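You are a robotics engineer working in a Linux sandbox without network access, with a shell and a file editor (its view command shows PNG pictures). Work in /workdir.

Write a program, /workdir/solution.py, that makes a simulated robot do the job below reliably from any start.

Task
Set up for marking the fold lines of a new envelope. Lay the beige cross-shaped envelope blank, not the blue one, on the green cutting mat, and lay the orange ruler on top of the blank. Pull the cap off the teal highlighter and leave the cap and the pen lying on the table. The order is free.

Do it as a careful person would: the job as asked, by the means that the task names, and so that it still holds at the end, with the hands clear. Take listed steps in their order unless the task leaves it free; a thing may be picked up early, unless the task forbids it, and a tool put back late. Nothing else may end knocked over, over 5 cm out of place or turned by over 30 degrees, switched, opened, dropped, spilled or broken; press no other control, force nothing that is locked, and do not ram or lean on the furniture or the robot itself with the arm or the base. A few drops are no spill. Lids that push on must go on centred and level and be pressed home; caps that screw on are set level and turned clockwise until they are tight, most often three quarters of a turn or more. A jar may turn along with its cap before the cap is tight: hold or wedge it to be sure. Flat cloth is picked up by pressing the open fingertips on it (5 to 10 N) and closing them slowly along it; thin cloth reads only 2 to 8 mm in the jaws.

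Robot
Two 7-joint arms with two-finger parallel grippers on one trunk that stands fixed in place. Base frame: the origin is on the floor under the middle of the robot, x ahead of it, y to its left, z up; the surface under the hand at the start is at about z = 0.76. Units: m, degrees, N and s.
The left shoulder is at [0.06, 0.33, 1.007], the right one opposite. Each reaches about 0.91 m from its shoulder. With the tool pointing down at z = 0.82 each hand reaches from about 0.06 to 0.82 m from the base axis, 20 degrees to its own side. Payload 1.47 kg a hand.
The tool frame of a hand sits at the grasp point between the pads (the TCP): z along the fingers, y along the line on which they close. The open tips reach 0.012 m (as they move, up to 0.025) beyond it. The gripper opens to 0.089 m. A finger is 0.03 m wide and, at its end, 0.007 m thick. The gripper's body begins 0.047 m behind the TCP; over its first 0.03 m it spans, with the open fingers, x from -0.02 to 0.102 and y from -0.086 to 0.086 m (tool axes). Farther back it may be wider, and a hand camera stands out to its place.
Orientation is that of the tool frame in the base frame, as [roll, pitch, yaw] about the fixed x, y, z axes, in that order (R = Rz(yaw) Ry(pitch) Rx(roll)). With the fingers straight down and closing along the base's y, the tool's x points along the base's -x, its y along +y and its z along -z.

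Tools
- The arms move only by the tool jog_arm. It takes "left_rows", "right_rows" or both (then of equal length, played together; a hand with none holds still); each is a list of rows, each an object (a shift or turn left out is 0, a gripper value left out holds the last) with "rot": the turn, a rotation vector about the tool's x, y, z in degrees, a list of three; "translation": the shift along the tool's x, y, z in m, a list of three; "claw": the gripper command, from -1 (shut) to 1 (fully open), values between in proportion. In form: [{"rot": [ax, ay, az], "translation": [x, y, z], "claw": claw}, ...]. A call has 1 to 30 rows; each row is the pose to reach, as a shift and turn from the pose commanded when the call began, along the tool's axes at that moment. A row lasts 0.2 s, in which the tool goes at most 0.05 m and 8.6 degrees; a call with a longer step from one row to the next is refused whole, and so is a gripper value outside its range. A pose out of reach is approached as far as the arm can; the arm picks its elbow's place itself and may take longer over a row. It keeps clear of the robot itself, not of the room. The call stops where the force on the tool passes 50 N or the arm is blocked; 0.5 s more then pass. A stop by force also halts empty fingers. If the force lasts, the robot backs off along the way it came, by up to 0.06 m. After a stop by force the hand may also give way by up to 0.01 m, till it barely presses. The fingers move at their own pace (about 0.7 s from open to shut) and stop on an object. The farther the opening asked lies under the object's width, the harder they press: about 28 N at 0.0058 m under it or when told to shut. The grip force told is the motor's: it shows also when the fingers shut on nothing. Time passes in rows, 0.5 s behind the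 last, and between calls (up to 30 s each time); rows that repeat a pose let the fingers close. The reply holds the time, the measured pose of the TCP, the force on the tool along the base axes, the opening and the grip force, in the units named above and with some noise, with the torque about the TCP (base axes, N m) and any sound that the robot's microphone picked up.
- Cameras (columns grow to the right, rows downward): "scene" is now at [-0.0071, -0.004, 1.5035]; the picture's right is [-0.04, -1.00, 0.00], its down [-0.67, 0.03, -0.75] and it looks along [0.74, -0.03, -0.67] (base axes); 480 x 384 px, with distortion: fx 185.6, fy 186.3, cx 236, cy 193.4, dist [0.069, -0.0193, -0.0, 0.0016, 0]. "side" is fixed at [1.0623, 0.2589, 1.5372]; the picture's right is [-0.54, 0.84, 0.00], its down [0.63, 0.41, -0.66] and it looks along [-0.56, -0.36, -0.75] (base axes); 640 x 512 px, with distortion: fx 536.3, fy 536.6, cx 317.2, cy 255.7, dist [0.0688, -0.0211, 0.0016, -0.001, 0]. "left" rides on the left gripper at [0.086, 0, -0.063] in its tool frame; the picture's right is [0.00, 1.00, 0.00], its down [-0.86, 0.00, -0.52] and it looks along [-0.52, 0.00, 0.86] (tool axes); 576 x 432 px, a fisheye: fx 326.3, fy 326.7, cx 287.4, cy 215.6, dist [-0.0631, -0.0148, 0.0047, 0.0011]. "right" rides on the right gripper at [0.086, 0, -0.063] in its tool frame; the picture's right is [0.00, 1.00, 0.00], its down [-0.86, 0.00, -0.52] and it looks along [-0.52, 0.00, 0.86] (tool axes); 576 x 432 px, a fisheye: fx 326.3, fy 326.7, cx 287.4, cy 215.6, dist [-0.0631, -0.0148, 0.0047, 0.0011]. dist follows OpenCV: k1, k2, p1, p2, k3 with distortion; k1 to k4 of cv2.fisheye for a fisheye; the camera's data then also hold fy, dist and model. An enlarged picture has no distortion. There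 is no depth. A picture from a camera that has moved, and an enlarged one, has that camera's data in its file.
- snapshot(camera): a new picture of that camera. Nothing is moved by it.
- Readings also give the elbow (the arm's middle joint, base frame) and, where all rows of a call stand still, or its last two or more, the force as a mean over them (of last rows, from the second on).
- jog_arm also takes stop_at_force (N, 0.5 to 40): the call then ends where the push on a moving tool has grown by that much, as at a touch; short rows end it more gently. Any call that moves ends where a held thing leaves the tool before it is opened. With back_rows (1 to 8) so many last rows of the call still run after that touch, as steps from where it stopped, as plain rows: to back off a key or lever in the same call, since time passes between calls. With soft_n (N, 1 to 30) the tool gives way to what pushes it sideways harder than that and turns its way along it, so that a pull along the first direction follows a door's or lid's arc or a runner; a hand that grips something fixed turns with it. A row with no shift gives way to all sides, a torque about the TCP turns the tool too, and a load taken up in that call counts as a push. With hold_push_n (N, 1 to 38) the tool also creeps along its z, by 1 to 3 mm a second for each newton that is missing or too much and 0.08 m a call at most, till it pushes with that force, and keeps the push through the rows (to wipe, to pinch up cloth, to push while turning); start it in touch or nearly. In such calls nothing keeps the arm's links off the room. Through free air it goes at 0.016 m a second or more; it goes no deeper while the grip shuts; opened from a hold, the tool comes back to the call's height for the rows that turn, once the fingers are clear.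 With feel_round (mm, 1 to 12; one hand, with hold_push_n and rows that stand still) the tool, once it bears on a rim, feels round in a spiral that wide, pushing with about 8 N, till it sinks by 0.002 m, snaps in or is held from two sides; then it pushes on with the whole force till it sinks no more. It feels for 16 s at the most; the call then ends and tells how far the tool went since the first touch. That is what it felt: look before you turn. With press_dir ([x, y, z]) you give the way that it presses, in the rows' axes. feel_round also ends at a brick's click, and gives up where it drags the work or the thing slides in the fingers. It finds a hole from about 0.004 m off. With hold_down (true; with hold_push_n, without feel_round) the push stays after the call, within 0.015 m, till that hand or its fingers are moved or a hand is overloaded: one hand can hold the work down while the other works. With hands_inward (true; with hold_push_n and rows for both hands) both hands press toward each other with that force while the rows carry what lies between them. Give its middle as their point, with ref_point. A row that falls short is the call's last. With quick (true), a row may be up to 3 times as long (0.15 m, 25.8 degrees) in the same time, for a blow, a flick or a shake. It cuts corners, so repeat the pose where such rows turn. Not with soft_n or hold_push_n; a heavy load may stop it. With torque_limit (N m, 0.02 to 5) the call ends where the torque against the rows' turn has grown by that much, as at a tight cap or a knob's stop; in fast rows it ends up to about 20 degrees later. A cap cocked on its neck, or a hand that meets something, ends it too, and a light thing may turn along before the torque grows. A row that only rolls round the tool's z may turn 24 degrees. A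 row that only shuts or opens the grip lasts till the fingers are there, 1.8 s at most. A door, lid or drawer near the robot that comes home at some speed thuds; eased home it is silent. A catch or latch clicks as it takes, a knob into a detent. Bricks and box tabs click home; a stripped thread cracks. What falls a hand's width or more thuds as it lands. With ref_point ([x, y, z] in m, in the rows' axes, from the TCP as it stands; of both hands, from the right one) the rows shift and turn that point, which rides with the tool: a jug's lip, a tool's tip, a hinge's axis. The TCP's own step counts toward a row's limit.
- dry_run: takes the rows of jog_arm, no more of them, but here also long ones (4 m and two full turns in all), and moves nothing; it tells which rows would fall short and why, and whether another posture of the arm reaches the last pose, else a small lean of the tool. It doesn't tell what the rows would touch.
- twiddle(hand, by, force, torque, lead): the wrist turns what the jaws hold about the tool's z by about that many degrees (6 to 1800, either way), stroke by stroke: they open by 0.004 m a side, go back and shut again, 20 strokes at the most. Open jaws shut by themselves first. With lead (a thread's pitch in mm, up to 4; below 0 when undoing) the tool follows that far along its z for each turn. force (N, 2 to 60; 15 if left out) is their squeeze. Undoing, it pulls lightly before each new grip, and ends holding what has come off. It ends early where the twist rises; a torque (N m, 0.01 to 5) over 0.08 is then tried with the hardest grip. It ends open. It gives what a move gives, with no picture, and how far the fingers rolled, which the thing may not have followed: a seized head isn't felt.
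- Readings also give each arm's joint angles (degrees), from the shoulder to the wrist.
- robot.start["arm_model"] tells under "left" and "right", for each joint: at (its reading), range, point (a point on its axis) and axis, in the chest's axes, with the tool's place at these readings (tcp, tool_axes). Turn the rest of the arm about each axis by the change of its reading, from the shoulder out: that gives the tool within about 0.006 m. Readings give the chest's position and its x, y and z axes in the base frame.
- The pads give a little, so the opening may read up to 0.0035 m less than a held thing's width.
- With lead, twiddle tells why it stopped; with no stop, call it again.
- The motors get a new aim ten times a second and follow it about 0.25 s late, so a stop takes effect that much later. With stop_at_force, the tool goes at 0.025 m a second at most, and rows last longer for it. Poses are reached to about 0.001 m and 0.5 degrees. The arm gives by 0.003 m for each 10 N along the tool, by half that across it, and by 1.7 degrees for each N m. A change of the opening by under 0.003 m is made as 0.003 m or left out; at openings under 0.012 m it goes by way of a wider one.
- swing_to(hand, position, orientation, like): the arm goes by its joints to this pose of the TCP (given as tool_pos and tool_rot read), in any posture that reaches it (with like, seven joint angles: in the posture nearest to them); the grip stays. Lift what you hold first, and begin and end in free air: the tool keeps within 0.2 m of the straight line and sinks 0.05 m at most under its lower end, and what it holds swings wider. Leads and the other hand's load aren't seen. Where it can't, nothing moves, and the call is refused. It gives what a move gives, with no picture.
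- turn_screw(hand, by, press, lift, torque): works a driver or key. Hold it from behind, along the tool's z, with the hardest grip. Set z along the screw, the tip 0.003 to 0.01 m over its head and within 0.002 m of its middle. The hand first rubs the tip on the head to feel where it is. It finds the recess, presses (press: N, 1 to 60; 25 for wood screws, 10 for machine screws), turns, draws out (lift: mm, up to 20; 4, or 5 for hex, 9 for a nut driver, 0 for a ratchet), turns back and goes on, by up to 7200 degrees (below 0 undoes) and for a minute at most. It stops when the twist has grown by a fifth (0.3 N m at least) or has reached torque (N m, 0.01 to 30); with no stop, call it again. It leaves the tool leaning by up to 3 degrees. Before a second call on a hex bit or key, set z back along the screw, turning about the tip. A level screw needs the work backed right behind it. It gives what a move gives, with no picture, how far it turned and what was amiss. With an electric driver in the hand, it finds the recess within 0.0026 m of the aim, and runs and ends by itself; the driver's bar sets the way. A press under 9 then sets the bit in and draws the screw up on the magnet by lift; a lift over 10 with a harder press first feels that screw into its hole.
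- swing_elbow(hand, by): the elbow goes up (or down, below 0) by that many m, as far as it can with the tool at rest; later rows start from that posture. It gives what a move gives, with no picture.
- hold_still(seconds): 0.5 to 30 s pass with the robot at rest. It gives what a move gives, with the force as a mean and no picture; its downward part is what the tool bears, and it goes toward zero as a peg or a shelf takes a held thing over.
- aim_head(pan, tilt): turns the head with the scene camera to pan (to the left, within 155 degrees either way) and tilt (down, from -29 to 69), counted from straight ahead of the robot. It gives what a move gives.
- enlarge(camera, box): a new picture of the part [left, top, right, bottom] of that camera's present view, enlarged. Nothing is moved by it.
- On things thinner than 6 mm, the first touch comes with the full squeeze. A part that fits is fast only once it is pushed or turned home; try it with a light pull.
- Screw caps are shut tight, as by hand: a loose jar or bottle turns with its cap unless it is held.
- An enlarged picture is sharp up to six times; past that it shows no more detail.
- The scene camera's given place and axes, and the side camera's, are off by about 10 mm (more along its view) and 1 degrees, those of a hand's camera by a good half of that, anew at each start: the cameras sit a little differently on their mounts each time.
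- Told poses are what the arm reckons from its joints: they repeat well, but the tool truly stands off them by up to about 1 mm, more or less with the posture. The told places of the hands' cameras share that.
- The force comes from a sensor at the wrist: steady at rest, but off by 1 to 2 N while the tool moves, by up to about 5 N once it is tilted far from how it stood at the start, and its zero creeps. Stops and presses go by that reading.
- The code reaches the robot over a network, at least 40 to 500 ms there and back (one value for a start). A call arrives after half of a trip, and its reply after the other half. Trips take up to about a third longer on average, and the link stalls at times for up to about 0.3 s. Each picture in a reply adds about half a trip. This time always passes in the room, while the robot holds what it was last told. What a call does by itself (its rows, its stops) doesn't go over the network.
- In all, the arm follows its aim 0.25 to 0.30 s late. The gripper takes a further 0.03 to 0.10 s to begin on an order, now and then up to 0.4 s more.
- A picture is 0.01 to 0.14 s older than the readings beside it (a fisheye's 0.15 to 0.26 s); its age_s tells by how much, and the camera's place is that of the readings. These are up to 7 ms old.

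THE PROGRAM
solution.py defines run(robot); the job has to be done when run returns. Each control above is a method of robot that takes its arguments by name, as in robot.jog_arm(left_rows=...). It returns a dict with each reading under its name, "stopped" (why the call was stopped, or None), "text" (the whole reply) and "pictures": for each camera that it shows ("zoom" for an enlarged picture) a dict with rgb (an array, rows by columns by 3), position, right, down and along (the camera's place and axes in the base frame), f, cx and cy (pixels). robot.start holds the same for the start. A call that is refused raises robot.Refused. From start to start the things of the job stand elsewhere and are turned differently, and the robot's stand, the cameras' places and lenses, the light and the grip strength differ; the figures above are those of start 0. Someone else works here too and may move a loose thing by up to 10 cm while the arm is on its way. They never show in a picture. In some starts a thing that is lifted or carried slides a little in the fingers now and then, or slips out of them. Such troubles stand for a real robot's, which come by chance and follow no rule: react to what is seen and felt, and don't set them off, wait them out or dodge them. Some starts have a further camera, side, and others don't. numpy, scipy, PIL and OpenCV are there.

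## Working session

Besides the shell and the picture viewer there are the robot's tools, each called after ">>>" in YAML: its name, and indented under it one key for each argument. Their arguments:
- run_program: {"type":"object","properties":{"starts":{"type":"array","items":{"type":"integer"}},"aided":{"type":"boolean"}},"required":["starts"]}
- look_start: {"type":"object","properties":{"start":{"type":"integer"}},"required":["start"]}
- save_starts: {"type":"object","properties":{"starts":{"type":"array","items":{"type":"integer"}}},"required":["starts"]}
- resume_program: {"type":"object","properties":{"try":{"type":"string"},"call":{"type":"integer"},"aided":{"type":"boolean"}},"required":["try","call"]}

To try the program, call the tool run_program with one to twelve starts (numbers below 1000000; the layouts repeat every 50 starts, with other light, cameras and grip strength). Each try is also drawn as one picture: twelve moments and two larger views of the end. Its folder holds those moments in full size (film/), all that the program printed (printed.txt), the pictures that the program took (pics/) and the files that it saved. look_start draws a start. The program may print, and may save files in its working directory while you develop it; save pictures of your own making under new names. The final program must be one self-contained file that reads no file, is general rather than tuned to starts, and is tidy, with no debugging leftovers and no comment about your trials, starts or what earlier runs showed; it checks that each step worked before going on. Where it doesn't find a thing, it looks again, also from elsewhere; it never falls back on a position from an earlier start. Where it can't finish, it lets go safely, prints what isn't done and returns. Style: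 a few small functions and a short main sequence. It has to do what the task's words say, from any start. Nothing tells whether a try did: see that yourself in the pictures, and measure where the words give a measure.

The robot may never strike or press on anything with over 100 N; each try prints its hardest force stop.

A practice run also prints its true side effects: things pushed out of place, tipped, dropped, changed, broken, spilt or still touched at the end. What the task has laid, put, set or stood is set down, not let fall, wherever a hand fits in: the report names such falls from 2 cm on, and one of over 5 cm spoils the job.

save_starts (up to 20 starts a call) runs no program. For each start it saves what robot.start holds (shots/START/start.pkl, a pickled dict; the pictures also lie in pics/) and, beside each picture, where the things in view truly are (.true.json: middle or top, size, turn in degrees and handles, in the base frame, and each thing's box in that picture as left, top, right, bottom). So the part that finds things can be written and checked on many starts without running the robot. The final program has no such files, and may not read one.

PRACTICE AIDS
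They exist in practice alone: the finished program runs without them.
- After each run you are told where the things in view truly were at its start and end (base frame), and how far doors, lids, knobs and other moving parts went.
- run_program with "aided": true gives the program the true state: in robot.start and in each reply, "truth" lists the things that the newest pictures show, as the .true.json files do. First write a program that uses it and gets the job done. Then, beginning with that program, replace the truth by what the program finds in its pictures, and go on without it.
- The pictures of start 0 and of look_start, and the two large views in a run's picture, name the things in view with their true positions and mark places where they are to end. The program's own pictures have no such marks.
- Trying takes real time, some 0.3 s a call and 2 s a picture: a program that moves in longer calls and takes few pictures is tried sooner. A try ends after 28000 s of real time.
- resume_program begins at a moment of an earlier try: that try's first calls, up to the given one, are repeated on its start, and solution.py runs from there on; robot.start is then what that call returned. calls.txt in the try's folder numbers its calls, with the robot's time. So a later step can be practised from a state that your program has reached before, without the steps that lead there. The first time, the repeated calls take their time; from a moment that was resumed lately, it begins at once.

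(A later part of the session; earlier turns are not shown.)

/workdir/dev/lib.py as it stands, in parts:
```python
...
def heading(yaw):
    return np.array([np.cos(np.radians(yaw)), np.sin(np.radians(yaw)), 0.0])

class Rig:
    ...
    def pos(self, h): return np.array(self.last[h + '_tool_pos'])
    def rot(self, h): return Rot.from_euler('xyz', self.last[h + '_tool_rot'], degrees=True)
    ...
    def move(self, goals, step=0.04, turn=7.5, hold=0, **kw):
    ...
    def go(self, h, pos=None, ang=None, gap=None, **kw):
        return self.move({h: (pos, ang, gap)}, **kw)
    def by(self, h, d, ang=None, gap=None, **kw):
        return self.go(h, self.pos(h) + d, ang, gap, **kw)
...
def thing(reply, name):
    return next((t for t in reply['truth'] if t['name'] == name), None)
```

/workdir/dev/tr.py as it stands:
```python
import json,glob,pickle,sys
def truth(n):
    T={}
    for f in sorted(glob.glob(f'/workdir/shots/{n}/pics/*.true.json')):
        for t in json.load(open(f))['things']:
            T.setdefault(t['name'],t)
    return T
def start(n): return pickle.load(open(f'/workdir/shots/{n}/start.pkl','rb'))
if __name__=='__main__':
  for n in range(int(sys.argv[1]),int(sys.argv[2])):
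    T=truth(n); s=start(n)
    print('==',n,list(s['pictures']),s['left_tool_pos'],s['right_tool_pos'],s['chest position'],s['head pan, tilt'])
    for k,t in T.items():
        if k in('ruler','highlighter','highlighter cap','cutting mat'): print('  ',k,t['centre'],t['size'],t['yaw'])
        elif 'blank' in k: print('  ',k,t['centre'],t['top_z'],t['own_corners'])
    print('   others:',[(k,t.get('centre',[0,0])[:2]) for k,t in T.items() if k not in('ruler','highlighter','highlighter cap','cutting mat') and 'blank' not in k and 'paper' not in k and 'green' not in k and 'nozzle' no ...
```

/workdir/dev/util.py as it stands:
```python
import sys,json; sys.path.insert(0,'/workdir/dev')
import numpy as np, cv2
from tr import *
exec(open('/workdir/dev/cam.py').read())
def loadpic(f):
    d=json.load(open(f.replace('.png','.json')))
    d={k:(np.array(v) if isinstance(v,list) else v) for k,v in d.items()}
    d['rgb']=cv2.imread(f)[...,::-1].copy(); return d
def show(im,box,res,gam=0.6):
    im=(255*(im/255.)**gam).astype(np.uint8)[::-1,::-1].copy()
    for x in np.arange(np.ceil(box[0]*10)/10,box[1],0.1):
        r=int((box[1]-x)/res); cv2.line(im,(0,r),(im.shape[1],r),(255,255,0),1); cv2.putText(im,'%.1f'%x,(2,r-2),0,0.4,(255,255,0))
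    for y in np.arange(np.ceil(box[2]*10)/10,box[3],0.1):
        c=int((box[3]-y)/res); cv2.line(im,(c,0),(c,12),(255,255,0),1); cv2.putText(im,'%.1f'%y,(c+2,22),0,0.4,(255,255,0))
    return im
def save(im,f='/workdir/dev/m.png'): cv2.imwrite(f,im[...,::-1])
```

```bash
cd /workdir; cat runs/010_start10/printed.txt | cut -c1-220; echo; cat dev/e5.py; cat runs/009_start3/printed.txt | cut -c1-200 | head -70
```

```text
(6, 0.025, 0, 0, 1) p 24.2 7.2 36.4 0.7 |c 25.4 6.4 25.2 1.0 |l 38.1 0.2 24.5 0.1 |0.762
(6, 0.022, 0, 0, 1) p 24.0 6.4 36.0 0.3 |c 26.1 7.7 22.0 3.6 |l 40.0 0.2 20.6 0.1 |0.762
(15, 0.026, 0, 0, 0) p 24.2 16.0 36.7 3.2 |c 25.4 1.9 25.9 0.1 |l 42.6 0.3 25.5 0.1 |0.762
(15, 0.024, 0, 0, 0) p 23.9 15.0 37.1 3.0 |c 25.9 2.8 24.5 0.0 |l 42.8 0.2 24.5 0.0 |0.762
(15, 0.021, 0, 0, 1) p 23.8 14.6 36.4 1.2 |c 26.8 3.1 19.6 0.1 |l 42.9 0.1 19.6 0.0 |0.762
(15, 0, 0, 0, 1) p 24.0 16.1 36.7 3.4 |c 26.6 5.4 0.0 21.2 |l 42.0 0.0 0.0 22.3 |0.762
(25, 0.024, 0, 0, 1) p 23.5 23.2 38.5 4.0 |c 25.6 9.5 24.1 0.1 |l 26.3 2.0 24.1 0.0 LEFT|0.762
(8, 0.025, -5, 0, 0) p 25.2 8.0 36.4 0.7 |c 26.7 9.6 24.1 6.1 |l 33.1 0.0 24.8 0.1 LEFT|0.762
(8, 0.025, -20, 0, 0) p 28.0 9.2 36.4 1.2 |c 29.2 7.8 27.6 1.4 |l 30.1 2.2 25.2 0.1 LEFT|0.762
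(8, 0.025, -45, 0, 0) p 27.8 8.7 36.4 1.0 |c 29.9 1.4 24.8 0.0 LEFT|l 46.9 0.0 24.5 0.1 |0.762
(15, 0.023, -30, 0, 1) p 28.2 12.9 36.4 1.7 |c 29.1 15.8 26.9 15.4 |l 36.4 -0.3 26.2 15.4 |0.769
(8, 0.025, 0, 2, 0) p 25.0 8.6 36.7 1.3 |c 25.3 8.7 25.2 2.4 |l 37.6 0.3 24.8 0.0 |0.762
(8, 0.025, 0, -2, 0) p 24.2 7.2 36.4 1.3 |c 25.4 9.2 25.5 3.1 |l 36.7 0.3 24.5 0.2 |0.762
(15, 0.023, 0, 1.2, 1) p 24.4 16.2 36.7 3.3 |c 25.3 13.0 21.7 7.8 |l 33.5 0.4 22.7 0.1 LEFT|0.762
(15, 0.023, 0, -1.2, 1) p 24.5 14.0 28.0 0.1 |c 27.3 17.5 19.9 18.8 |l 26.9 1.6 19.9 0.1 LEFT|0.762

V = np.array
def touch(g, h, z=0.755):
    p = g.pos(h); g.go(h, [p[0], p[1], z], step=0.004, stop_at_force=2)
def ruler(g):
    t = thing(g.true('ruler'), 'ruler'); return V(t['centre']) * [1, 1, 0], t['yaw']
def s(g, tag, h='right'):
    L = g.last; print(tag, L[h + '_tool_pos'][2], L[h + '_force'][2], L[h + '_opening'], L[h + '_finger_force'], (L['stopped'] or '')[30:60], end=' | ')
def run(robot):
    g = Rig(robot); h = 'right'
    g.move({'left': ([0.36, 0.48, 1.0], [180], 0.08), 'right': ([0.36, -0.48, 1.0], [-180], 0.04)})
    g.last = robot.swing_to(hand=h, position=[0.36, -0.48, 1.0], orientation=[180, 0, 0], like=[-27, -28, 0, 137, 0, 70, -27]); g.say('swing', h)
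    R, yaw = ruler(g)
    g.go(h, R + [-0.05, -0.05, 0.95], [(yaw + 90) % 180 - 270])
    for i, (off, push, gaps, lean) in enumerate(((0, 6, [0.036, 0.033, 0.030, 0.027], 0), (0, 6, [0.036, 0.033, 0.030, 0.027, 0.024, 0.0], 0), (0.135, 4, [0.0265], 0), (0.135, 4, [0.036, 0.033, 0.030, 0.0265], 25))):
        a = (yaw + 90) % 180 - 270
        sg = -1 if heading(a)[1] > 0 else 1
        P = R + sg * off * heading(a)
        g.go(h, P + [0, 0, 0.803], [a, -sg * lean], 0.04)
        if i == 0: robot.enlarge(camera='right', box=[200, 250, 380, 385])
        touch(g, h); s(g, 'touch')
        g.go(h, hold=1, hold_push_n=push); s(g, 'push')
        for gap in gaps: g.go(h, gap=gap); s(g, gap)
        if i == 0: robot.enlarge(camera='right', box=[200, 250, 380, 385])
        g.by(h, [0, 0, 0.035], step=0.01); s(g, 'lift'); ruler(g)
        g.by(h, [-0.06, 0.0, 0], step=0.025); g.by(h, [0.06, 0, 0], step=0.025); robot.hold_still(seconds=2); s(g, 'held'); ruler(g)
        g.by(h, [0, 0, -0.02]); touch(g, h); g.go(h, gap=0.04); g.by(h, [0, 0, 0.03]); R, yaw = ruler(g)
swing t 8.3 [0.36, -0.48, 1.0001] [179.9, 0.2, 0.1] F [0.1, 0.0, 0.0] open 0.04 0.0 J [-27, -27, 0, 137, 0, 70, -27] stop: 
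    ['ruler', [0.693, -0.062, 0.761], -68.0, 0, [0.76, 0.763]]
touch 0.7837 0.6 0.04 0.4  the force on the tool changed | push 0.7835 6.6 0.0404 1.6  | 0.036 0.7837 7.5 0.0356 0.1  | 0.033 0.7838 6.7 0.0328 0.1  | 0.03 0.7841 7.4 0.03 0.0  | 0.027 0.7849 8.3 0.02
held 0.814 0.1 0.0272 0.1  |     ['ruler', [0.721, -0.124, 0.762], -68.0, 0, [0.76, 0.763]]
    ['ruler', [0.721, -0.124, 0.762], -68.0, 0, [0.76, 0.763]]
touch 0.7834 0.6 0.0404 0.1  the force on the tool changed | push 0.7833 5.4 0.0408 1.7  | 0.036 0.7837 6.2 0.0364 0.0  | 0.033 0.7841 7.2 0.034 0.8  | 0.03 0.7843 6.7 0.0304 1.0  | 0.027 0.7846 7.3 0
held 0.8061 0.6 0.0 22.0  |     ['ruler', [0.726, -0.122, 0.762], -68.0, 0, [0.76, 0.763]]
    ['ruler', [0.728, -0.122, 0.762], -68.0, 0, [0.76, 0.763]]
touch 0.7835 0.9 0.04 0.0  the force on the tool changed | push 0.7834 3.1 0.04 0.0  | 0.0265 0.7844 4.6 0.0272 0.2  | lift 0.8155 0.3 0.0268 0.0  |     ['ruler', [0.727, -0.122, 0.762], -68.0, 0, [0.
held 0.8167 0.4 0.0268 0.0  |     ['ruler', [0.727, -0.122, 0.762], -68.0, 0, [0.76, 0.763]]
    ['ruler', [0.728, -0.121, 0.762], -68.0, 0, [0.76, 0.763]]
short
touch 0.7843 1.2 0.04 0.3  the force on the tool changed | push 0.7843 3.0 0.04 0.5  | 0.036 0.7847 3.6 0.0364 0.6  | 0.033 0.7848 3.9 0.0336 1.0  | 0.03 0.785 4.7 0.03 0.6  | 0.0265 0.7851 4.7 0.0268
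held 0.8169 0.1 0.0268 0.1  |     ['ruler', [0.726, -0.121, 0.762], -68.0, 0, [0.76, 0.763]]
    ['ruler', [0.727, -0.121, 0.762], -68.0, 0, [0.76, 0.763]]
```

```bash
cd /workdir; cat > dev/e7.py <<'EOF'
V = np.array
def touch(g, h, z=0.755):
    p = g.pos(h); g.go(h, [p[0], p[1], z], step=0.004, stop_at_force=2)
def ruler(g):
    t = thing(g.robot.snapshot(camera='right'), 'ruler'); return V(t['centre']), t['yaw']
def s(g, tag, h='right'):
    L = g.last; print(tag, round(1000 * L[h + '_tool_pos'][2] - 760, 1), L[h + '_force'][2], round(1000 * L[h + '_opening'], 1), L[h + '_finger_force'], 'STOP' if L['stopped'] else '', end='|')
def run(robot):
    g = Rig(robot); h = 'right'
    g.move({'left': ([0.36, 0.48, 1.0], [180], 0.08), 'right': ([0.36, -0.48, 1.0], [-180], 0.04)})
    g.last = robot.swing_to(hand=h, position=[0.36, -0.48, 1.0], orientation=[180, 0, 0], like=[-27, -28, 0, 137, 0, 70, -27])
    g.go(h, [0.56, -0.1, 0.92], [-107])
    g.go(h, [0.6, -0.08, 0.84], [-107]); R, yaw = ruler(g)
    for push, gap, lean in [(p, gp, l) for l in (-20, -45, -60) for p in (14, 6) for gp in (.0272, .0262, .024)]:
        a = yaw % 180 - 180
        g.go(h, [R[0], R[1], 0.80], [a, lean, 0], 0.035, turn=5)
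        touch(g, h); print((push, gap, lean), end=' ')
        pd = g.rot(h).inv().apply([0, 0, -1]).tolist()
        g.go(h, hold=3, hold_push_n=push, press_dir=pd); s(g, 'p'); print(round(float(V(g.last[h + '_moment']) @ heading(a)), 3), end='|')
        g.go(h, gap=0.031, hold=1, hold_push_n=push, press_dir=pd)
        g.go(h, gap=gap, hold=1, hold_push_n=push, press_dir=pd); s(g, 'c')
        g.by(h, [0, 0, 0.018], step=0.004); s(g, 'l'); R, yaw = ruler(g); print(R[2])
        touch(g, h); g.go(h, gap=0.04); g.by(h, [0, 0, 0.012]); R, yaw = ruler(g)
EOF
cat dev/lib.py dev/e7.py > solution.py
```

```text
(no output)
```

>>> run_program:
  starts: [10]
  aided: true

```text
start 10: the program ran to its end; ended at 224 s after 204 calls; force stops 0; side effects: none; picture: runs/012_start10/film.png
truly, at the start (base frame, m): envelope blank middle [0.404, 0.267, 0.761], its own corners [[0.275, 0.338, 0.76], [0.257, 0.254, 0.76], [0.542, 0.2, 0.765], [0.557, 0.272, 0.765]], 100% lying open; green mat top [0.4, 0.001, 0.762], turned 0.0 degrees; ruler middle [0.612, -0.077, 0.761], turned -107.0 degrees; highlighter middle [0.37, -0.23, 0.768], turned -89.0 degrees; glue nozzle middle [0.683, -0.34, 0.935], turned to 0.0 degrees (shut 0.0, open 180.0); long thin paper wedge middle [0.647, 0.169, 0.76], its own corners [[0.603, 0.192, 0.76], [0.599, 0.179, 0.76], [0.694, 0.151, 0.76], [0.693, 0.155, 0.76]], 100% lying open; long wide paper wedge middle [0.66, 0.176, 0.76], its own corners [[0.616, 0.208, 0.761], [0.603, 0.194, 0.76], [0.71, 0.151, 0.761], [0.616, 0.208, 0.761]], 100% lying open; paper scrap middle [0.679, 0.192, 0.76], its own corners [[0.672, 0.196, 0.76], [0.664, 0.187, 0.76], [0.69, 0.193, 0.76], [0.69, 0.193, 0.76]], 100% lying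 open; paper strip middle [0.681, 0.184, 0.76], its own corners [[0.653, 0.184, 0.76], [0.653, 0.184, 0.76], [0.704, 0.184, 0.76], [0.688, 0.191, 0.76]], 100% lying open; paper strip middle [0.686, 0.216, 0.76], its own corners [[0.666, 0.233, 0.76], [0.693, 0.192, 0.76], [0.708, 0.201, 0.76], [0.677, 0.239, 0.76]], 100% lying open; paper scrap middle [0.708, 0.172, 0.76], its own corners [[0.697, 0.174, 0.76], [0.703, 0.166, 0.76], [0.703, 0.166, 0.76], [0.716, 0.174, 0.76]], 100% lying open; short paper wedge middle [0.722, 0.185, 0.76], its own corners [[0.704, 0.198, 0.76], [0.692, 0.187, 0.761], [0.746, 0.177, 0.761], [0.704, 0.198, 0.76]], 100% lying open; paper strip middle [0.729, 0.155, 0.76], its own corners [[0.712, 0.16, 0.76], [0.71, 0.151, 0.76], [0.746, 0.152, 0.76], [0.746, 0.157, 0.76]], 100% lying open; highlighter cap middle [0.369, -0.183, 0.769], turned 91.0 degrees; finished envelope middle [0.567, -0.441, 0.761], its own corners [[0.455, -0.406, 0.76], [0.461, -0.492, 0.76], [0.544, -0.48, 0.761], [0.539, -0.406, 0.761]], 52% lying open; chrysanthemum spray middle [0.666, 0.276, 0.782], turned -90.0 degrees
truly, at the end (base frame, m): envelope blank middle [0.404, 0.267, 0.761], its own corners [[0.275, 0.338, 0.76], [0.257, 0.254, 0.76], [0.542, 0.2, 0.765], [0.557, 0.272, 0.765]], 100% lying open; green mat top [0.4, 0.001, 0.762], turned 0.0 degrees; ruler middle [0.658, -0.083, 0.762], turned -109.0 degrees; highlighter middle [0.37, -0.23, 0.768], turned -89.0 degrees; paper strip middle [0.82, -0.023, 0.76], its own corners [[0.812, 0.0, 0.76], [0.814, -0.046, 0.76], [0.827, -0.046, 0.76], [0.825, 0.0, 0.76]], 100% lying open; paper strip middle [0.729, 0.155, 0.76], its own corners [[0.712, 0.16, 0.76], [0.71, 0.151, 0.76], [0.746, 0.152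, 0.76], [0.746, 0.157, 0.76]], 100% lying open; glue bottle middle [0.683, -0.34, 0.842], turned -90.0 degrees; long thin paper wedge middle [0.647, 0.169, 0.76], its own corners [[0.603, 0.192, 0.76], [0.599, 0.179, 0.76], [0.694, 0.151, 0.76], [0.693, 0.155, 0.76]], 100% lying open; paper scrap middle [0.708, 0.172, 0.76], its own corners [[0.697, 0.174, 0.76], [0.703, 0.166, 0.76], [0.703, 0.166, 0.76], [0.716, 0.174, 0.76]], 100% lying open; long wide paper wedge middle [0.66, 0.176, 0.76], its own corners [[0.616, 0.208, 0.761], [0.603, 0.194, 0.76], [0.71, 0.151, 0.761], [0.616, 0.208, 0.761]], 100% lying open; cutting mat middle [0.4, 0.0, 0.761], turned 0.0 degrees; paper strip middle [0.681, 0.184, 0.76], its own corners [[0.653, 0.184, 0.76], [0.653, 0.184, 0.76], [0.704, 0.184, 0.76], [0.688, 0.191, 0.76]], 100% lying open; paper scrap middle [0.679, 0.192, 0.76], its own corners [[0.672, 0.196, 0.76], [0.664, 0.187, 0.76], [0.69, 0.193, 0.76], [0.69, 0.193, 0.76]], 100% lying open; short paper wedge middle [0.722, 0.185, 0.76], its own corners [[0.704, 0.198, 0.76], [0.692, 0.187, 0.761], [0.746, 0.177, 0.761], [0.704, 0.198, 0.76]], 100% lying open; glue nozzle middle [0.683, -0.34, 0.935], turned to 0.0 degrees (shut 0.0, open 180.0); highlighter cap middle [0.369, -0.183, 0.769], turned 91.0 degrees
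truly, parts that move: glue nozzle turns from 0 (shut) to 180 (open) degrees: 0 at the start, 0 to 0 on the way, 0 at the end; left table drawer slides from 0 (shut) to 310 (open) mm: 0 at the start, 0 to 0 on the way, 0 at the end; right table drawer slides from 0 (shut) to 310 (open) mm: 0 at the start, 0 to 0 on the way, 0 at the end
(14, 0.0272, -20) p 27.8 12.9 35.3 0.6 |-0.215|c 28.5 13.3 26.9 5.7 |l 37.1 -0.1 27.6 0.1 STOP|0.762
(14, 0.0262, -20) p 28.0 15.0 35.7 3.1 |-0.246|c 28.6 14.2 27.3 3.1 |l 37.4 -0.1 27.3 2.7 |0.771
(14, 0.024, -20) p 27.9 15.3 36.0 2.6 |-0.295|c 30.0 0.7 24.1 0.1 STOP|l 31.3 0.1 24.1 0.1 STOP|0.762
(6, 0.0272, -20) p 28.1 6.2 35.3 0.4 |-0.143|c 28.6 6.8 26.9 6.9 |l 43.1 0.2 26.9 7.3 |0.776
(6, 0.0262, -20) p 28.1 6.7 35.7 1.8 |-0.137|c 28.5 5.3 27.3 1.2 |l 43.7 -0.3 27.3 1.7 |0.777
(6, 0.024, -20) p 27.9 7.1 35.7 1.3 |-0.047|c 30.4 7.9 22.7 9.5 |l 30.4 0.6 23.1 0.1 STOP|0.762
(14, 0.0272, -45) p 27.8 15.1 36.0 1.2 |-0.196|c 28.6 1.0 27.6 0.1 STOP|l 45.8 -0.1 27.6 0.0 |0.762
(14, 0.0262, -45) p 27.9 11.8 35.3 0.7 |-0.201|c 29.3 2.6 25.9 0.0 STOP|l 30.9 0.1 25.9 0.1 STOP|0.762
(14, 0.024, -45) p 28.0 14.0 35.7 1.5 |-0.231|c 29.3 6.5 26.9 0.0 |l 30.1 1.4 24.5 0.0 STOP|0.762
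(6, 0.0272, -45) p 28.0 6.5 35.7 0.1 |-0.124|c 28.6 7.5 27.3 8.1 |l 42.4 0.0 27.3 8.0 |0.775
(6, 0.0262, -45) p 28.2 6.8 34.7 1.1 |-0.115|c 28.5 6.6 27.3 2.5 |l 42.3 -0.1 27.3 1.5 |0.775
(6, 0.024, -45) p 28.0 6.9 35.3 0.0 |-0.016|c 29.9 1.8 24.1 0.0 STOP|l 47.1 0.0 24.1 0.1 |0.762
(14, 0.0272, -60) p 25.4 14.8 36.0 2.2 |-0.101|c 25.7 0.7 26.2 13.0 STOP|l 43.6 0.3 27.3 0.1 |0.762
(14, 0.0262, -60) p 25.4 14.2 36.0 1.8 |-0.291|c 25.6 12.7 27.3 24.2 |l 27.0 1.6 26.2 0.3 STOP|0.762
(14, 0.024, -60) p 25.3 13.6 35.7 0.7 |-0.257|c 27.0 16.0 21.3 0.1 |l 27.5 1.4 20.3 0.1 STOP|0.762
(6, 0.0272, -60) p 25.5 6.8 35.7 0.7 |-0.136|c 25.4 5.5 27.6 0.4 |l 40.5 0.3 27.6 0.1 |0.762
(6, 0.0262, -60) p 25.4 6.7 35.7 0.5 |-0.032|c 25.8 7.5 26.2 25.8 |l 26.9 1.3 26.2 0.1 STOP|0.762
(6, 0.024, -60) p 25.3 6.4 34.7 0.0 |-0.025|c 25.7 6.3 26.9 15.5 |l 32.6 0.6 24.1 0.1 STOP|0.762
```

```bash
cd /workdir; cat > dev/e7.py <<'EOF'
V = np.array
def touch(g, h, z=0.755):
    p = g.pos(h); g.go(h, [p[0], p[1], z], step=0.004, stop_at_force=2)
def ruler(g):
    t = thing(g.robot.snapshot(camera='right'), 'ruler'); return V(t['centre']), t['yaw']
def s(g, tag, h='right'):
    L = g.last; print(tag, round(1000 * L[h + '_tool_pos'][2] - 760, 1), round(1000 * L[h + '_opening'], 1), L[h + '_finger_force'], 'S' if L['stopped'] else '', end='|')
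def run(robot):
    g = Rig(robot); h = 'right'; rng = np.random.default_rng(1)
    g.move({'left': ([0.36, 0.48, 1.0], [180], 0.08), 'right': ([0.36, -0.48, 1.0], [-180], 0.04)})
    g.last = robot.swing_to(hand=h, position=[0.36, -0.48, 1.0], orientation=[180, 0, 0], like=[-27, -28, 0, 137, 0, 70, -27])
    g.go(h, [0.56, -0.1, 0.92], [-107])
    g.go(h, [0.6, -0.08, 0.84], [-107]); R, yaw = ruler(g)
    for push, gap, lean in [(p, gp, l) for l in (20, -12, -25, -40) for p in (3, 6) for gp in (.0275, .0271, .0266)]:
        a = yaw % 180 - 180
        R = R + rng.uniform(-.004, .004) * heading(a + 90) + rng.uniform(-.006, .006) * heading(a)
        g.go(h, [R[0], R[1], 0.80], [a + rng.uniform(-2, 2), lean, 0], 0.042, turn=5)
        touch(g, h); print(push, gap, lean, end=' ')
        pd = g.rot(h).inv().apply([0, 0, -1]).tolist()
        g.go(h, gap=0.031, hold=3, hold_push_n=push, press_dir=pd); s(g, 'p'); print(round(float(V(g.last[h + '_moment']) @ heading(a)), 2), end='|')
        g.go(h, gap=gap, hold=1, hold_push_n=push, press_dir=pd); s(g, 'c')
        g.by(h, [0, 0, 0.022], step=0.005)
        g.go(h, [0.63, -0.08, g.pos(h)[2]], [-107 + rng.uniform(-10, 10), lean, 0], step=0.02, turn=4)
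        print(g.last[h + '_finger_force'], end=' '); R, yaw = ruler(g); print('OK' if R[2] > .768 else '--')
        touch(g, h); g.go(h, gap=0.04); g.by(h, [0, 0, 0.012]); R, yaw = ruler(g)
EOF
cat dev/lib.py dev/e7.py > solution.py
```

```text
(no output)
```

>>> run_program:
  starts: [60,110]
  aided: true

```text
start 60: the program ran to its end; ended at 356 s after 270 calls; force stops 0; side effects: none; picture: runs/013_start60/film.png
truly, at the start (base frame, m): envelope blank middle [0.404, 0.267, 0.761], its own corners [[0.275, 0.338, 0.76], [0.257, 0.254, 0.76], [0.542, 0.2, 0.765], [0.557, 0.272, 0.765]], 100% lying open; green mat top [0.4, 0.001, 0.762], turned 0.0 degrees; ruler middle [0.612, -0.077, 0.761], turned -107.0 degrees; highlighter middle [0.37, -0.23, 0.768], turned -89.0 degrees; glue nozzle middle [0.683, -0.34, 0.935], turned to 0.0 degrees (shut 0.0, open 180.0); cutting mat middle [0.4, 0.0, 0.761], turned 0.0 degrees; highlighter cap middle [0.369, -0.183, 0.769], turned 91.0 degrees; glue bottle middle [0.683, -0.34, 0.842], turned -90.0 degrees; finished envelope middle [0.567, -0.441, 0.761], its own corners [[0.455, -0.406, 0.76], [0.461, -0.492, 0.76], [0.544, -0.48, 0.761], [0.539, -0.406, 0.761]], 52% lying open; long thin paper wedge middle [0.647, 0.169, 0.76], its own corners [[0.603, 0.192, 0.76], [0.599, 0.179, 0.76], [0.694, 0.151, 0.76], [0.693, 0.155, 0.76]], 100% lying open; long wide paper wedge middle [0.66, 0.176, 0.76], its own corners [[0.616, 0.208, 0.761], [0.603, 0.194, 0.76], [0.71, 0.151, 0.761], [0.616, 0.208, 0.761]], 100% lying open; paper scrap middle [0.681, 0.172, 0.76], its own corners [[0.675, 0.176, 0.76], [0.675, 0.176, 0.76], [0.683, 0.167, 0.76], [0.683, 0.178, 0.76]], 100%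 lying open; paper scrap middle [0.679, 0.192, 0.76], its own corners [[0.672, 0.196, 0.76], [0.664, 0.187, 0.76], [0.69, 0.193, 0.76], [0.69, 0.193, 0.76]], 100% lying open; paper strip middle [0.681, 0.184, 0.76], its own corners [[0.653, 0.184, 0.76], [0.653, 0.184, 0.76], [0.704, 0.184, 0.76], [0.688, 0.191, 0.76]], 100% lying open; right table drawer middle [0.387, -0.37, 0.664], slid to 0.0 (shut 0.0, open 0.31); paper scrap middle [0.708, 0.172, 0.76], its own corners [[0.697, 0.174, 0.76], [0.703, 0.166, 0.76], [0.703, 0.166, 0.76], [0.716, 0.174, 0.76]], 100% lying open
truly, at the end (base frame, m): envelope blank middle [0.404, 0.267, 0.761], its own corners [[0.275, 0.338, 0.76], [0.257, 0.254, 0.76], [0.542, 0.2, 0.765], [0.557, 0.272, 0.765]], 100% lying open; green mat top [0.4, 0.001, 0.762], turned 0.0 degrees; ruler middle [0.628, -0.08, 0.762], turned -114.0 degrees; highlighter middle [0.37, -0.23, 0.768], turned -89.0 degrees; paper strip middle [0.82, -0.023, 0.76], its own corners [[0.812, 0.0, 0.76], [0.814, -0.046, 0.76], [0.827, -0.046, 0.76], [0.825, 0.0, 0.76]], 100% lying open; cutting mat middle [0.4, 0.0, 0.761], turned 0.0 degrees; long thin paper wedge middle [0.647, 0.169, 0.76], its own corners [[0.603, 0.192, 0.76], [0.599, 0.179, 0.76], [0.694, 0.151, 0.76], [0.693, 0.155, 0.76]], 100% lying open; paper strip middle [0.729, 0.155, 0.76], its own corners [[0.712, 0.16, 0.76], [0.71, 0.151, 0.76], [0.746, 0.152, 0.76], [0.746, 0.157, 0.76]], 100% lying open; paper scrap middle [0.681, 0.172, 0.76], its own corners [[0.675, 0.176, 0.76], [0.675, 0.176, 0.76], [0.683, 0.167, 0.76], [0.683, 0.178, 0.76]], 100% lying open; paper scrap middle [0.708, 0.172, 0.76], its own corners [[0.697, 0.174, 0.76], [0.703, 0.166, 0.76], [0.703, 0.166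, 0.76], [0.716, 0.174, 0.76]], 100% lying open; long wide paper wedge middle [0.66, 0.176, 0.76], its own corners [[0.616, 0.208, 0.761], [0.603, 0.194, 0.76], [0.71, 0.151, 0.761], [0.616, 0.208, 0.761]], 100% lying open; glue bottle middle [0.683, -0.34, 0.842], turned -90.0 degrees; paper strip middle [0.681, 0.184, 0.76], its own corners [[0.653, 0.184, 0.76], [0.653, 0.184, 0.76], [0.704, 0.184, 0.76], [0.688, 0.191, 0.76]], 100% lying open; paper scrap middle [0.679, 0.192, 0.76], its own corners [[0.672, 0.196, 0.76], [0.664, 0.187, 0.76], [0.69, 0.193, 0.76], [0.69, 0.193, 0.76]], 100% lying open; highlighter cap middle [0.369, -0.183, 0.769], turned 91.0 degrees; short paper wedge middle [0.722, 0.185, 0.76], its own corners [[0.704, 0.198, 0.76], [0.692, 0.187, 0.761], [0.746, 0.177, 0.761], [0.704, 0.198, 0.76]], 100% lying open
truly, parts that move: glue nozzle turns from 0 (shut) to 180 (open) degrees: 0 at the start, 0 to 0 on the way, 0 at the end; right table drawer slides from 0 (shut) to 310 (open) mm: 0 at the start, 0 to 0 on the way, 0 at the end; left table drawer slides from 0 (shut) to 310 (open) mm: 0 at the start, 0 to 0 on the way, 0 at the end
3 0.0275 20 p 29.3 30.8 0.1 |-0.05|c 29.5 26.8 9.1 |8.8 OK
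3 0.0271 20 p 29.5 31.2 0.6 |0.1|c 29.6 26.8 5.4 |5.8 OK
3 0.0266 20 p 29.3 31.2 0.0 |-0.02|c 29.5 26.8 5.4 |6.2 OK
6 0.0275 20 p 29.3 31.6 0.7 |-0.06|c 29.7 27.2 5.0 |4.8 OK
6 0.0271 20 p 29.4 31.6 0.4 |-0.01|c 29.5 27.2 5.6 |5.2 OK
6 0.0266 20 p 29.4 31.2 0.1 |-0.11|c 29.6 27.2 1.3 |1.6 OK
3 0.0275 -12 p 28.5 30.8 0.1 |-0.0|c 28.6 27.6 0.1 |0.0 --
3 0.0271 -12 p 28.4 30.8 0.5 |0.1|c 28.6 26.8 6.5 |6.2 OK
3 0.0266 -12 p 28.4 31.2 0.4 |-0.04|c 28.7 27.2 1.3 |0.1 --
6 0.0275 -12 p 28.4 31.6 1.0 |0.04|c 28.7 26.8 4.9 |5.1 OK
6 0.0271 -12 p 28.6 31.2 0.1 |0.01|c 28.8 26.8 5.8 |5.4 OK
6 0.0266 -12 p 28.3 30.8 0.0 |-0.06|c 28.6 27.2 1.4 |0.1 --
3 0.0275 -25 p 29.7 31.6 0.1 |0.03|c 30.0 27.2 5.5 |5.5 OK
3 0.0271 -25 p 29.7 31.2 0.1 |0.09|c 29.8 27.2 0.0 |0.0 --
3 0.0266 -25 p 29.7 31.2 0.1 |0.08|c 29.9 27.2 1.6 |2.0 OK
6 0.0275 -25 p 29.6 30.8 0.2 |0.02|c 30.1 27.6 0.2 |0.1 --
6 0.0271 -25 p 29.8 30.8 0.3 |0.01|c 30.0 26.8 8.2 |8.3 OK
6 0.0266 -25 p 29.8 31.6 1.7 |-0.1|c 29.8 27.2 0.4 |0.0 --
3 0.0275 -40 p 29.1 30.8 0.2 |0.04|c 29.3 27.2 7.1 |7.0 OK
3 0.0271 -40 p 29.4 31.2 0.1 |0.09|c 29.4 27.2 0.6 |0.5 OK
3 0.0266 -40 p 29.3 31.2 0.0 |-0.01|c 29.4 27.2 5.8 |5.7 OK
6 0.0275 -40 p 29.3 32.0 0.8 |-0.14|c 29.3 28.0 0.0 |0.0 --
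6 0.0271 -40 p 29.1 30.4 0.0 |0.1|c 29.4 27.2 7.2 |7.6 OK
6 0.0266 -40 p 29.3 31.2 0.3 |-0.05|c 29.4 27.2 1.4 |0.1 --

start 110: the program ran to its end; ended at 370 s after 270 calls; force stops 0; side effects: none; picture: runs/013_start110/film.png
truly, at the start (base frame, m): envelope blank middle [0.404, 0.267, 0.761], its own corners [[0.275, 0.338, 0.76], [0.257, 0.254, 0.76], [0.542, 0.2, 0.765], [0.557, 0.272, 0.765]], 100% lying open; green mat top [0.4, 0.001, 0.762], turned 0.0 degrees; ruler middle [0.612, -0.077, 0.761], turned -107.0 degrees; highlighter middle [0.37, -0.23, 0.768], turned -89.0 degrees; glue nozzle middle [0.683, -0.34, 0.935], turned to 0.0 degrees (shut 0.0, open 180.0); highlighter cap middle [0.369, -0.183, 0.769], turned 91.0 degrees; glue bottle middle [0.683, -0.34, 0.842], turned -90.0 degrees; cutting mat middle [0.4, 0.0, 0.761], turned 0.0 degrees; long thin paper wedge middle [0.647, 0.169, 0.76], its own corners [[0.603, 0.192, 0.76], [0.599, 0.179, 0.76], [0.694, 0.151, 0.76], [0.693, 0.155, 0.76]], 100% lying open; finished envelope middle [0.567, -0.441, 0.761], its own corners [[0.455, -0.406, 0.76], [0.461, -0.492, 0.76], [0.544, -0.48, 0.761], [0.539, -0.406, 0.761]], 52% lying open; long wide paper wedge middle [0.66, 0.176, 0.76], its own corners [[0.616, 0.208, 0.761], [0.603, 0.194, 0.76], [0.71, 0.151, 0.761], [0.616, 0.208, 0.761]], 100% lying open; paper scrap middle [0.679, 0.192, 0.76], its own corners [[0.672, 0.196, 0.76], [0.664, 0.187, 0.76], [0.69, 0.193, 0.76], [0.69, 0.193, 0.76]], 100% lying open; paper strip middle [0.681, 0.184, 0.76], its own corners [[0.653, 0.184, 0.76], [0.653, 0.184, 0.76], [0.704, 0.184, 0.76], [0.688, 0.191, 0.76]], 100% lying open; paper strip middle [0.686, 0.216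, 0.76], its own corners [[0.666, 0.233, 0.76], [0.693, 0.192, 0.76], [0.708, 0.201, 0.76], [0.677, 0.239, 0.76]], 100% lying open; right table drawer middle [0.387, -0.37, 0.664], slid to 0.0 (shut 0.0, open 0.31); short paper wedge middle [0.722, 0.185, 0.76], its own corners [[0.704, 0.198, 0.76], [0.692, 0.187, 0.761], [0.746, 0.177, 0.761], [0.704, 0.198, 0.76]], 100% lying open
truly, at the end (base frame, m): envelope blank middle [0.404, 0.267, 0.761], its own corners [[0.275, 0.338, 0.76], [0.257, 0.254, 0.76], [0.542, 0.2, 0.765], [0.557, 0.272, 0.765]], 100% lying open; green mat top [0.4, 0.001, 0.762], turned 0.0 degrees; ruler middle [0.628, -0.086, 0.762], turned -108.0 degrees; highlighter middle [0.37, -0.23, 0.768], turned -89.0 degrees; paper strip middle [0.82, -0.023, 0.76], its own corners [[0.812, 0.0, 0.76], [0.814, -0.046, 0.76], [0.827, -0.046, 0.76], [0.825, 0.0, 0.76]], 100% lying open; cutting mat middle [0.4, 0.0, 0.761], turned 0.0 degrees; long thin paper wedge middle [0.647, 0.169, 0.76], its own corners [[0.603, 0.192, 0.76], [0.599, 0.179, 0.76], [0.694, 0.151, 0.76], [0.693, 0.155, 0.76]], 100% lying open; paper strip middle [0.729, 0.155, 0.76], its own corners [[0.712, 0.16, 0.76], [0.71, 0.151, 0.76], [0.746, 0.152, 0.76], [0.746, 0.157, 0.76]], 100% lying open; paper scrap middle [0.681, 0.172, 0.76], its own corners [[0.675, 0.176, 0.76], [0.675, 0.176, 0.76], [0.683, 0.167, 0.76], [0.683, 0.178, 0.76]], 100% lying open; glue bottle middle [0.683, -0.34, 0.842], turned -90.0 degrees; paper scrap middle [0.708, 0.172, 0.76], its own corners [[0.697, 0.174, 0.76], [0.703, 0.166, 0.76], [0.703, 0.166, 0.76], [0.716, 0.174, 0.76]], 100% lying open; long wide paper wedge middle [0.66, 0.176, 0.76], its own corners [[0.616, 0.208, 0.761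], [0.603, 0.194, 0.76], [0.71, 0.151, 0.761], [0.616, 0.208, 0.761]], 100% lying open; paper strip middle [0.681, 0.184, 0.76], its own corners [[0.653, 0.184, 0.76], [0.653, 0.184, 0.76], [0.704, 0.184, 0.76], [0.688, 0.191, 0.76]], 100% lying open; paper scrap middle [0.679, 0.192, 0.76], its own corners [[0.672, 0.196, 0.76], [0.664, 0.187, 0.76], [0.69, 0.193, 0.76], [0.69, 0.193, 0.76]], 100% lying open; highlighter cap middle [0.369, -0.183, 0.769], turned 91.0 degrees; short paper wedge middle [0.722, 0.185, 0.76], its own corners [[0.704, 0.198, 0.76], [0.692, 0.187, 0.761], [0.746, 0.177, 0.761], [0.704, 0.198, 0.76]], 100% lying open
truly, parts that move: glue nozzle turns from 0 (shut) to 180 (open) degrees: 0 at the start, 0 to 0 on the way, 0 at the end; right table drawer slides from 0 (shut) to 310 (open) mm: 0 at the start, 0 to 0 on the way, 0 at the end; left table drawer slides from 0 (shut) to 310 (open) mm: 0 at the start, 0 to 0 on the way, 0 at the end
3 0.0275 20 p 28.4 31.6 0.9 |0.1|c 28.6 27.6 0.2 |0.2 --
3 0.0271 20 p 28.5 30.8 0.1 |-0.1|c 28.6 27.2 0.7 |0.1 --
3 0.0266 20 p 28.2 30.8 0.0 |0.04|c 28.5 26.8 3.9 |4.0 OK
6 0.0275 20 p 28.4 31.6 0.4 |-0.1|c 28.7 27.2 5.2 |4.9 OK
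6 0.0271 20 p 28.4 31.6 1.2 |0.02|c 28.7 27.2 1.3 |0.2 OK
6 0.0266 20 p 28.5 31.6 1.4 |-0.13|c 28.4 27.2 5.5 |5.2 OK
3 0.0275 -12 p 27.2 31.6 0.3 |0.03|c 27.3 26.8 7.5 |7.4 OK
3 0.0271 -12 p 27.5 31.2 0.5 |-0.01|c 27.7 26.8 6.0 |5.3 OK
3 0.0266 -12 p 27.4 31.2 0.0 |-0.09|c 27.7 27.2 2.0 |0.1 --
6 0.0275 -12 p 27.1 31.6 0.7 |-0.15|c 27.8 26.8 5.0 |4.8 OK
6 0.0271 -12 p 27.1 31.6 0.4 |-0.01|c 27.6 26.8 10.2 |9.2 OK
6 0.0266 -12 p 27.4 30.8 0.0 |-0.01|c 27.6 26.8 0.3 S|0.0 --
3 0.0275 -25 p 28.8 30.8 1.1 |-0.12|c 29.0 27.2 6.9 |6.6 OK
3 0.0271 -25 p 28.8 31.2 0.3 |-0.08|c 29.0 27.2 6.1 |5.7 OK
3 0.0266 -25 p 28.9 31.6 0.6 |-0.13|c 29.0 27.2 0.4 |0.0 --
6 0.0275 -25 p 28.8 30.8 0.2 |-0.09|c 29.0 27.2 6.8 |6.7 OK
6 0.0271 -25 p 28.9 31.2 0.6 |-0.07|c 29.2 27.2 0.3 |0.1 --
6 0.0266 -25 p 29.0 31.2 0.2 |-0.17|c 29.2 26.8 7.6 |7.3 OK
3 0.0275 -40 p 28.6 31.2 0.0 |-0.11|c 28.8 27.2 5.2 |5.6 OK
3 0.0271 -40 p 28.7 31.6 0.9 |-0.14|c 28.9 26.8 13.2 |12.8 OK
3 0.0266 -40 p 28.6 30.8 0.2 |-0.05|c 28.8 27.2 7.0 |6.6 OK
6 0.0275 -40 p 28.8 31.2 0.3 |-0.06|c 28.9 27.2 5.9 |5.6 OK
6 0.0271 -40 p 28.7 32.0 1.5 |-0.22|c 29.0 27.2 0.9 |0.8 OK
6 0.0266 -40 p 28.8 31.2 0.7 |-0.1|c 28.9 27.2 5.9 |5.7 OK
```

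```bash
cd /workdir; cat > dev/lay.py <<'EOF'
import sys; sys.path.insert(0,'dev')
from util import *
im=np.full((700,900,3),255,np.uint8)
def px(p): return (int(450-p[1]*750),int(520-p[0]*750))
cv2.rectangle(im,px((-.15,-.111)),px((.15,.111)),(0,160,0),2)
cv2.rectangle(im,px((.283-.0185,-.34-.0385)),px((.283+.0185,-.34+.0385)),(0,0,0),-1)
for n in range(40):
    T=truth(n); M=np.array(T['green mat']['top'][:2]) if 'green mat' in T else np.array(T['cutting mat']['centre'][:2])
    if 'ruler' not in T: print(n,'none'); continue
    R=np.array(T['ruler']['centre'][:2]); a=np.radians(T['ruler']['yaw']); d=np.array([np.cos(a),np.sin(a)])
    best=[]
    for S in ((.06,.33),(.06,-.33)):
        best.append(min(np.linalg.norm(R+s*.148*d-S) for s in(-1,1)))
    print(n,M.round(2),(R-M).round(2),T['ruler']['yaw']%180,np.round(best,2),T['ruler']['size'] if n%13==0 else '')
    c=(200,0,0) if min(best)>.67 else (0,0,200)
    cv2.line(im,px(R-M-.155*d),px(R-M+.155*d),c,1); cv2.putText(im,str(n),px(R-M),0,.4,c)
save(im)
s=start(0); am=s['arm_model']['right']; print(am.keys() if isinstance(am,dict) else type(am)); print(am)
EOF
python dev/lay.py
```

```text
0 [0.5 0. ] [ 0.33 -0.1 ] 92.0 [0.81 0.78] [0.31, 0.028, 0.003]
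1 [0.45 0.05] [ 0.32 -0.03] 110.0 [0.68 0.79] 
2 [0.45 0.1 ] [ 0.34 -0.14] 10.0 [0.71 0.65] 
3 [0.45 0.  ] [ 0.24 -0.06] 112.0 [0.63 0.7 ] 
4 [0.5  0.05] [ 0.25 -0.11] 127.0 [0.66 0.71] 
5 [0.45 0.05] [ 0.35 -0.05] 93.0 [0.75 0.77] 
6 [0.5  0.05] [ 0.34 -0.2 ] 175.0 [0.78 0.66] 
7 [0.45 0.1 ] [ 0.24 -0.23] 174.0 [0.66 0.53] 
8 [0.4 0. ] [ 0.24 -0.13] 39.0 [0.73 0.48] 
9 [0.5 0.1] [ 0.19 -0.17] 174.0 [0.62 0.56] 
10 [0.4 0. ] [ 0.21 -0.08] 73.0 [0.65 0.52] 
11 [0.4 0. ] [ 0.26 -0.03] 51.0 [0.7  0.54] 
12 [0.45 0.  ] [ 0.3  -0.05] 58.0 [0.8  0.64] 
13 [0.45 0.05] [ 0.34 -0.09] 73.0 [0.81 0.71] [0.31, 0.028, 0.003]
14 [0.45 0.05] [ 0.21 -0.23] 0.0 [0.68 0.48] 
15 [0.4 0.1] [ 0.23 -0.22] 14.0 [0.65 0.46] 
16 [0.45 0.05] [ 0.21 -0.22] 23.0 [0.72 0.48] 
17 [0.45 0.05] [ 0.21 -0.07] 75.0 [0.67 0.59] 
18 [0.4  0.05] [ 0.24 -0.09] 54.0 [0.69 0.53] 
19 [0.45 0.1 ] [ 0.24 -0.08] 39.0 [0.65 0.58] 
20 [0.45 0.1 ] [ 0.36 -0.16] 21.0 [0.76 0.65] 
21 [0.45 0.  ] [ 0.33 -0.2 ] 13.0 [0.8  0.58] 
22 [0.45 0.05] [ 0.26 -0.13] 72.0 [0.75 0.62] 
23 [0.45 0.  ] [ 0.4  -0.11] 165.0 [0.76 0.69] 
24 [0.45 0.  ] [ 0.3  -0.27] 0.0 [0.81 0.55] 
25 [0.45 0.05] [ 0.26 -0.11] 88.0 [0.7  0.66] 
26 [0.4  0.05] [ 0.39 -0.2 ] 160.0 [0.73 0.63] [0.31, 0.028, 0.003]
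27 [0.5 0. ] [ 0.26 -0.01] 133.0 [0.65 0.74] 
28 [0.45 0.  ] [ 0.19 -0.07] 89.0 [0.63 0.59] 
29 [0.5 0. ] [ 0.31 -0.08] 7.0 [0.74 0.64] 
30 [0.45 0.1 ] [ 0.23 -0.03] 52.0 [0.65 0.6 ] 
31 [0.45 0.05] [ 0.25 -0.09] 35.0 [0.68 0.56] 
32 [0.45 0.1 ] [ 0.25 -0.1 ] 124.0 [0.6  0.72] 
33 [0.45 0.  ] [ 0.16 -0.16] 6.0 [0.65 0.44] 
34 [0.45 0.05] [ 0.29 -0.07] 86.0 [0.72 0.69] 
35 [0.45 0.05] [ 0.24 -0.2 ] 17.0 [0.71 0.5 ] 
36 [0.45 0.1 ] [ 0.32 -0.05] 104.0 [0.69 0.79] 
37 [0.45 0.1 ] [ 0.26 -0.08] 124.0 [0.6  0.74] 
38 [0.45 0.05] [ 0.24 -0.08] 111.0 [0.62 0.7 ] 
39 [0.45 0.05] [ 0.36 -0.16] 20.0 [0.78 0.63] [0.31, 0.028, 0.003]
dict_keys(['at', 'range', 'point', 'axis', 'slides', 'tcp', 'tool_axes'])
{'at': [82.62, -45.11, -55.51, 124.17, -35.85, 86.29, -140.53], 'range': [[-175.0, 175.0], [-116.0, 118.0], [-175.0, 175.0], [-3.0, 181.0], [-175.0, 175.0], [-95.0, 178.0], [-175.0, 175.0]], 'point': [[0.06, -0.33, 0.0], [0.06, -0.33, 0.0], [0.0333, -0.5359, 0.2068], [0.0789, -0.5206, 0.2278], [0.3746, -0.3356, 0.2685], [0.3746, -0.3356, 0.2685], [0.4333, -0.2873, 0.1716]], 'axis': [[0.0, 0.0, 1.0], [-0.9917, 0.1285, 0.0], [-0.091, -0.7026, 0.7057], [-0.4868, 0.6496, 0.584], [0.7699, 0.6349, -0.0643], [-0.6362, 0.7715, -0.0006], [0.0007, -0.0001, -1.0]], 'slides': [False, False, False, False, False, False, False], 'tcp': [0.4334, -0.2873, 0.0218], 'tool_axes': [[-1.0, -0.0006, -0.0007], [-0.0006, 1.0, -0.0001], [0.0007, -0.0001, -1.0]]}
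```

View /workdir/dev/m.png

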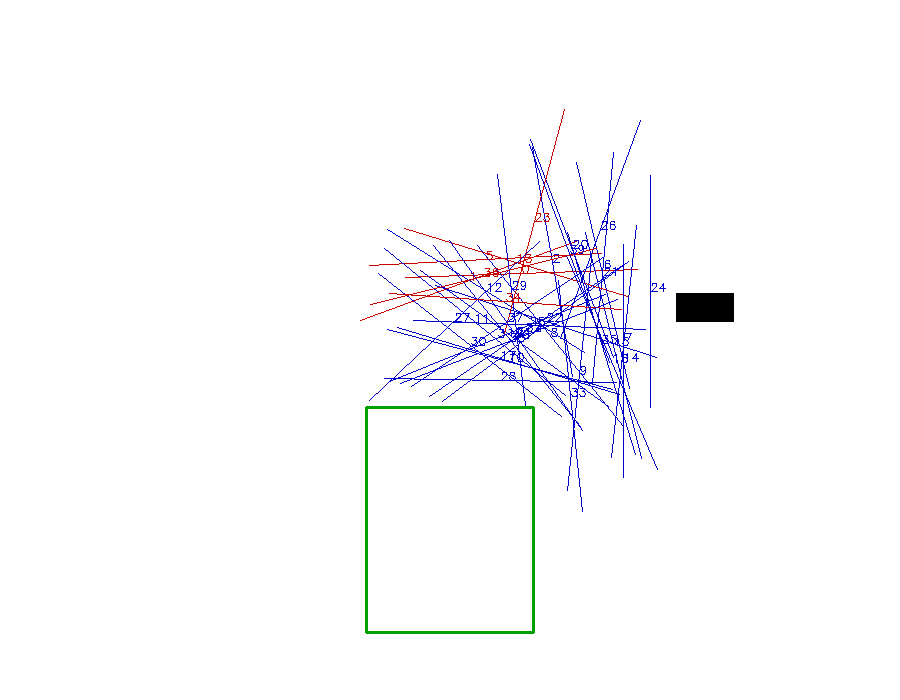

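```bash
cd /workdir; cat > dev/e7.py <<'EOF'
V = np.array
def touch(g, h, z=0.755):
    p = g.pos(h); g.go(h, [p[0], p[1], z], step=0.004, stop_at_force=2)
def ruler(g):
    t = thing(g.robot.snapshot(camera='right'), 'ruler'); g.t = t; return V(t['centre']), t['yaw']
def run(robot):
    g = Rig(robot); h = 'right'; rng = np.random.default_rng(1)
    g.move({'left': ([0.36, 0.48, 1.0], [180], 0.08), 'right': ([0.36, -0.48, 1.0], [-180], 0.04)})
    g.last = robot.swing_to(hand=h, position=[0.36, -0.48, 1.0], orientation=[180, 0, 0], like=[-27, -28, 0, 137, 0, 70, -27])
    g.go(h, [0.6, -0.15, 0.92], [-150, -30]); R, yaw = ruler(g)
    for u, lean in [(u, l) for l in (-40, -20) for u in (0, .02, -.02, .04, -.04, .06, .09, .12)]:
        a = yaw % 180 - 180
        P = R + u * heading(a)
        g.go(h, [P[0], P[1], 0.80], [a, lean, 0], 0.046, turn=5)
        touch(g, h); print(u, lean, end=' ')
        pd = g.rot(h).inv().apply([0, 0, -1]).tolist()
        for k in range(6):
            g.go(h, gap=0.031, hold=2, hold_push_n=4, press_dir=pd)
            g.go(h, gap=0.0271, hold=1, hold_push_n=4, press_dir=pd); print(g.last[h + '_finger_force'], end=' ')
            if g.last[h + '_finger_force'] > 3.5: break
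        g.by(h, [0, 0, 0.025], step=0.005)
        R, yaw = ruler(g); print('|', R[2], end=' ')
        g.go(h, V([0.64, -0.13, g.pos(h)[2]]) + u * heading(-141) + [-.06, 0, 0], [-121, lean, 0], step=0.02, turn=4)
        g.go(h, V([0.64, -0.13, g.pos(h)[2]]) + u * heading(-141), [-141, lean, 0], step=0.02, turn=4)
        print(g.last[h + '_finger_force'], end=' '); R, yaw = ruler(g); print(R, yaw, [v for k, v in g.t.items() if k not in ('name', 'centre', 'size', 'box', 'corners', 'yaw')])
        touch(g, h); g.go(h, gap=0.04); g.by(h, [0, 0, 0.012]); R, yaw = ruler(g)
EOF
cat dev/lib.py dev/e7.py > solution.py
```

```text
(no output)
```

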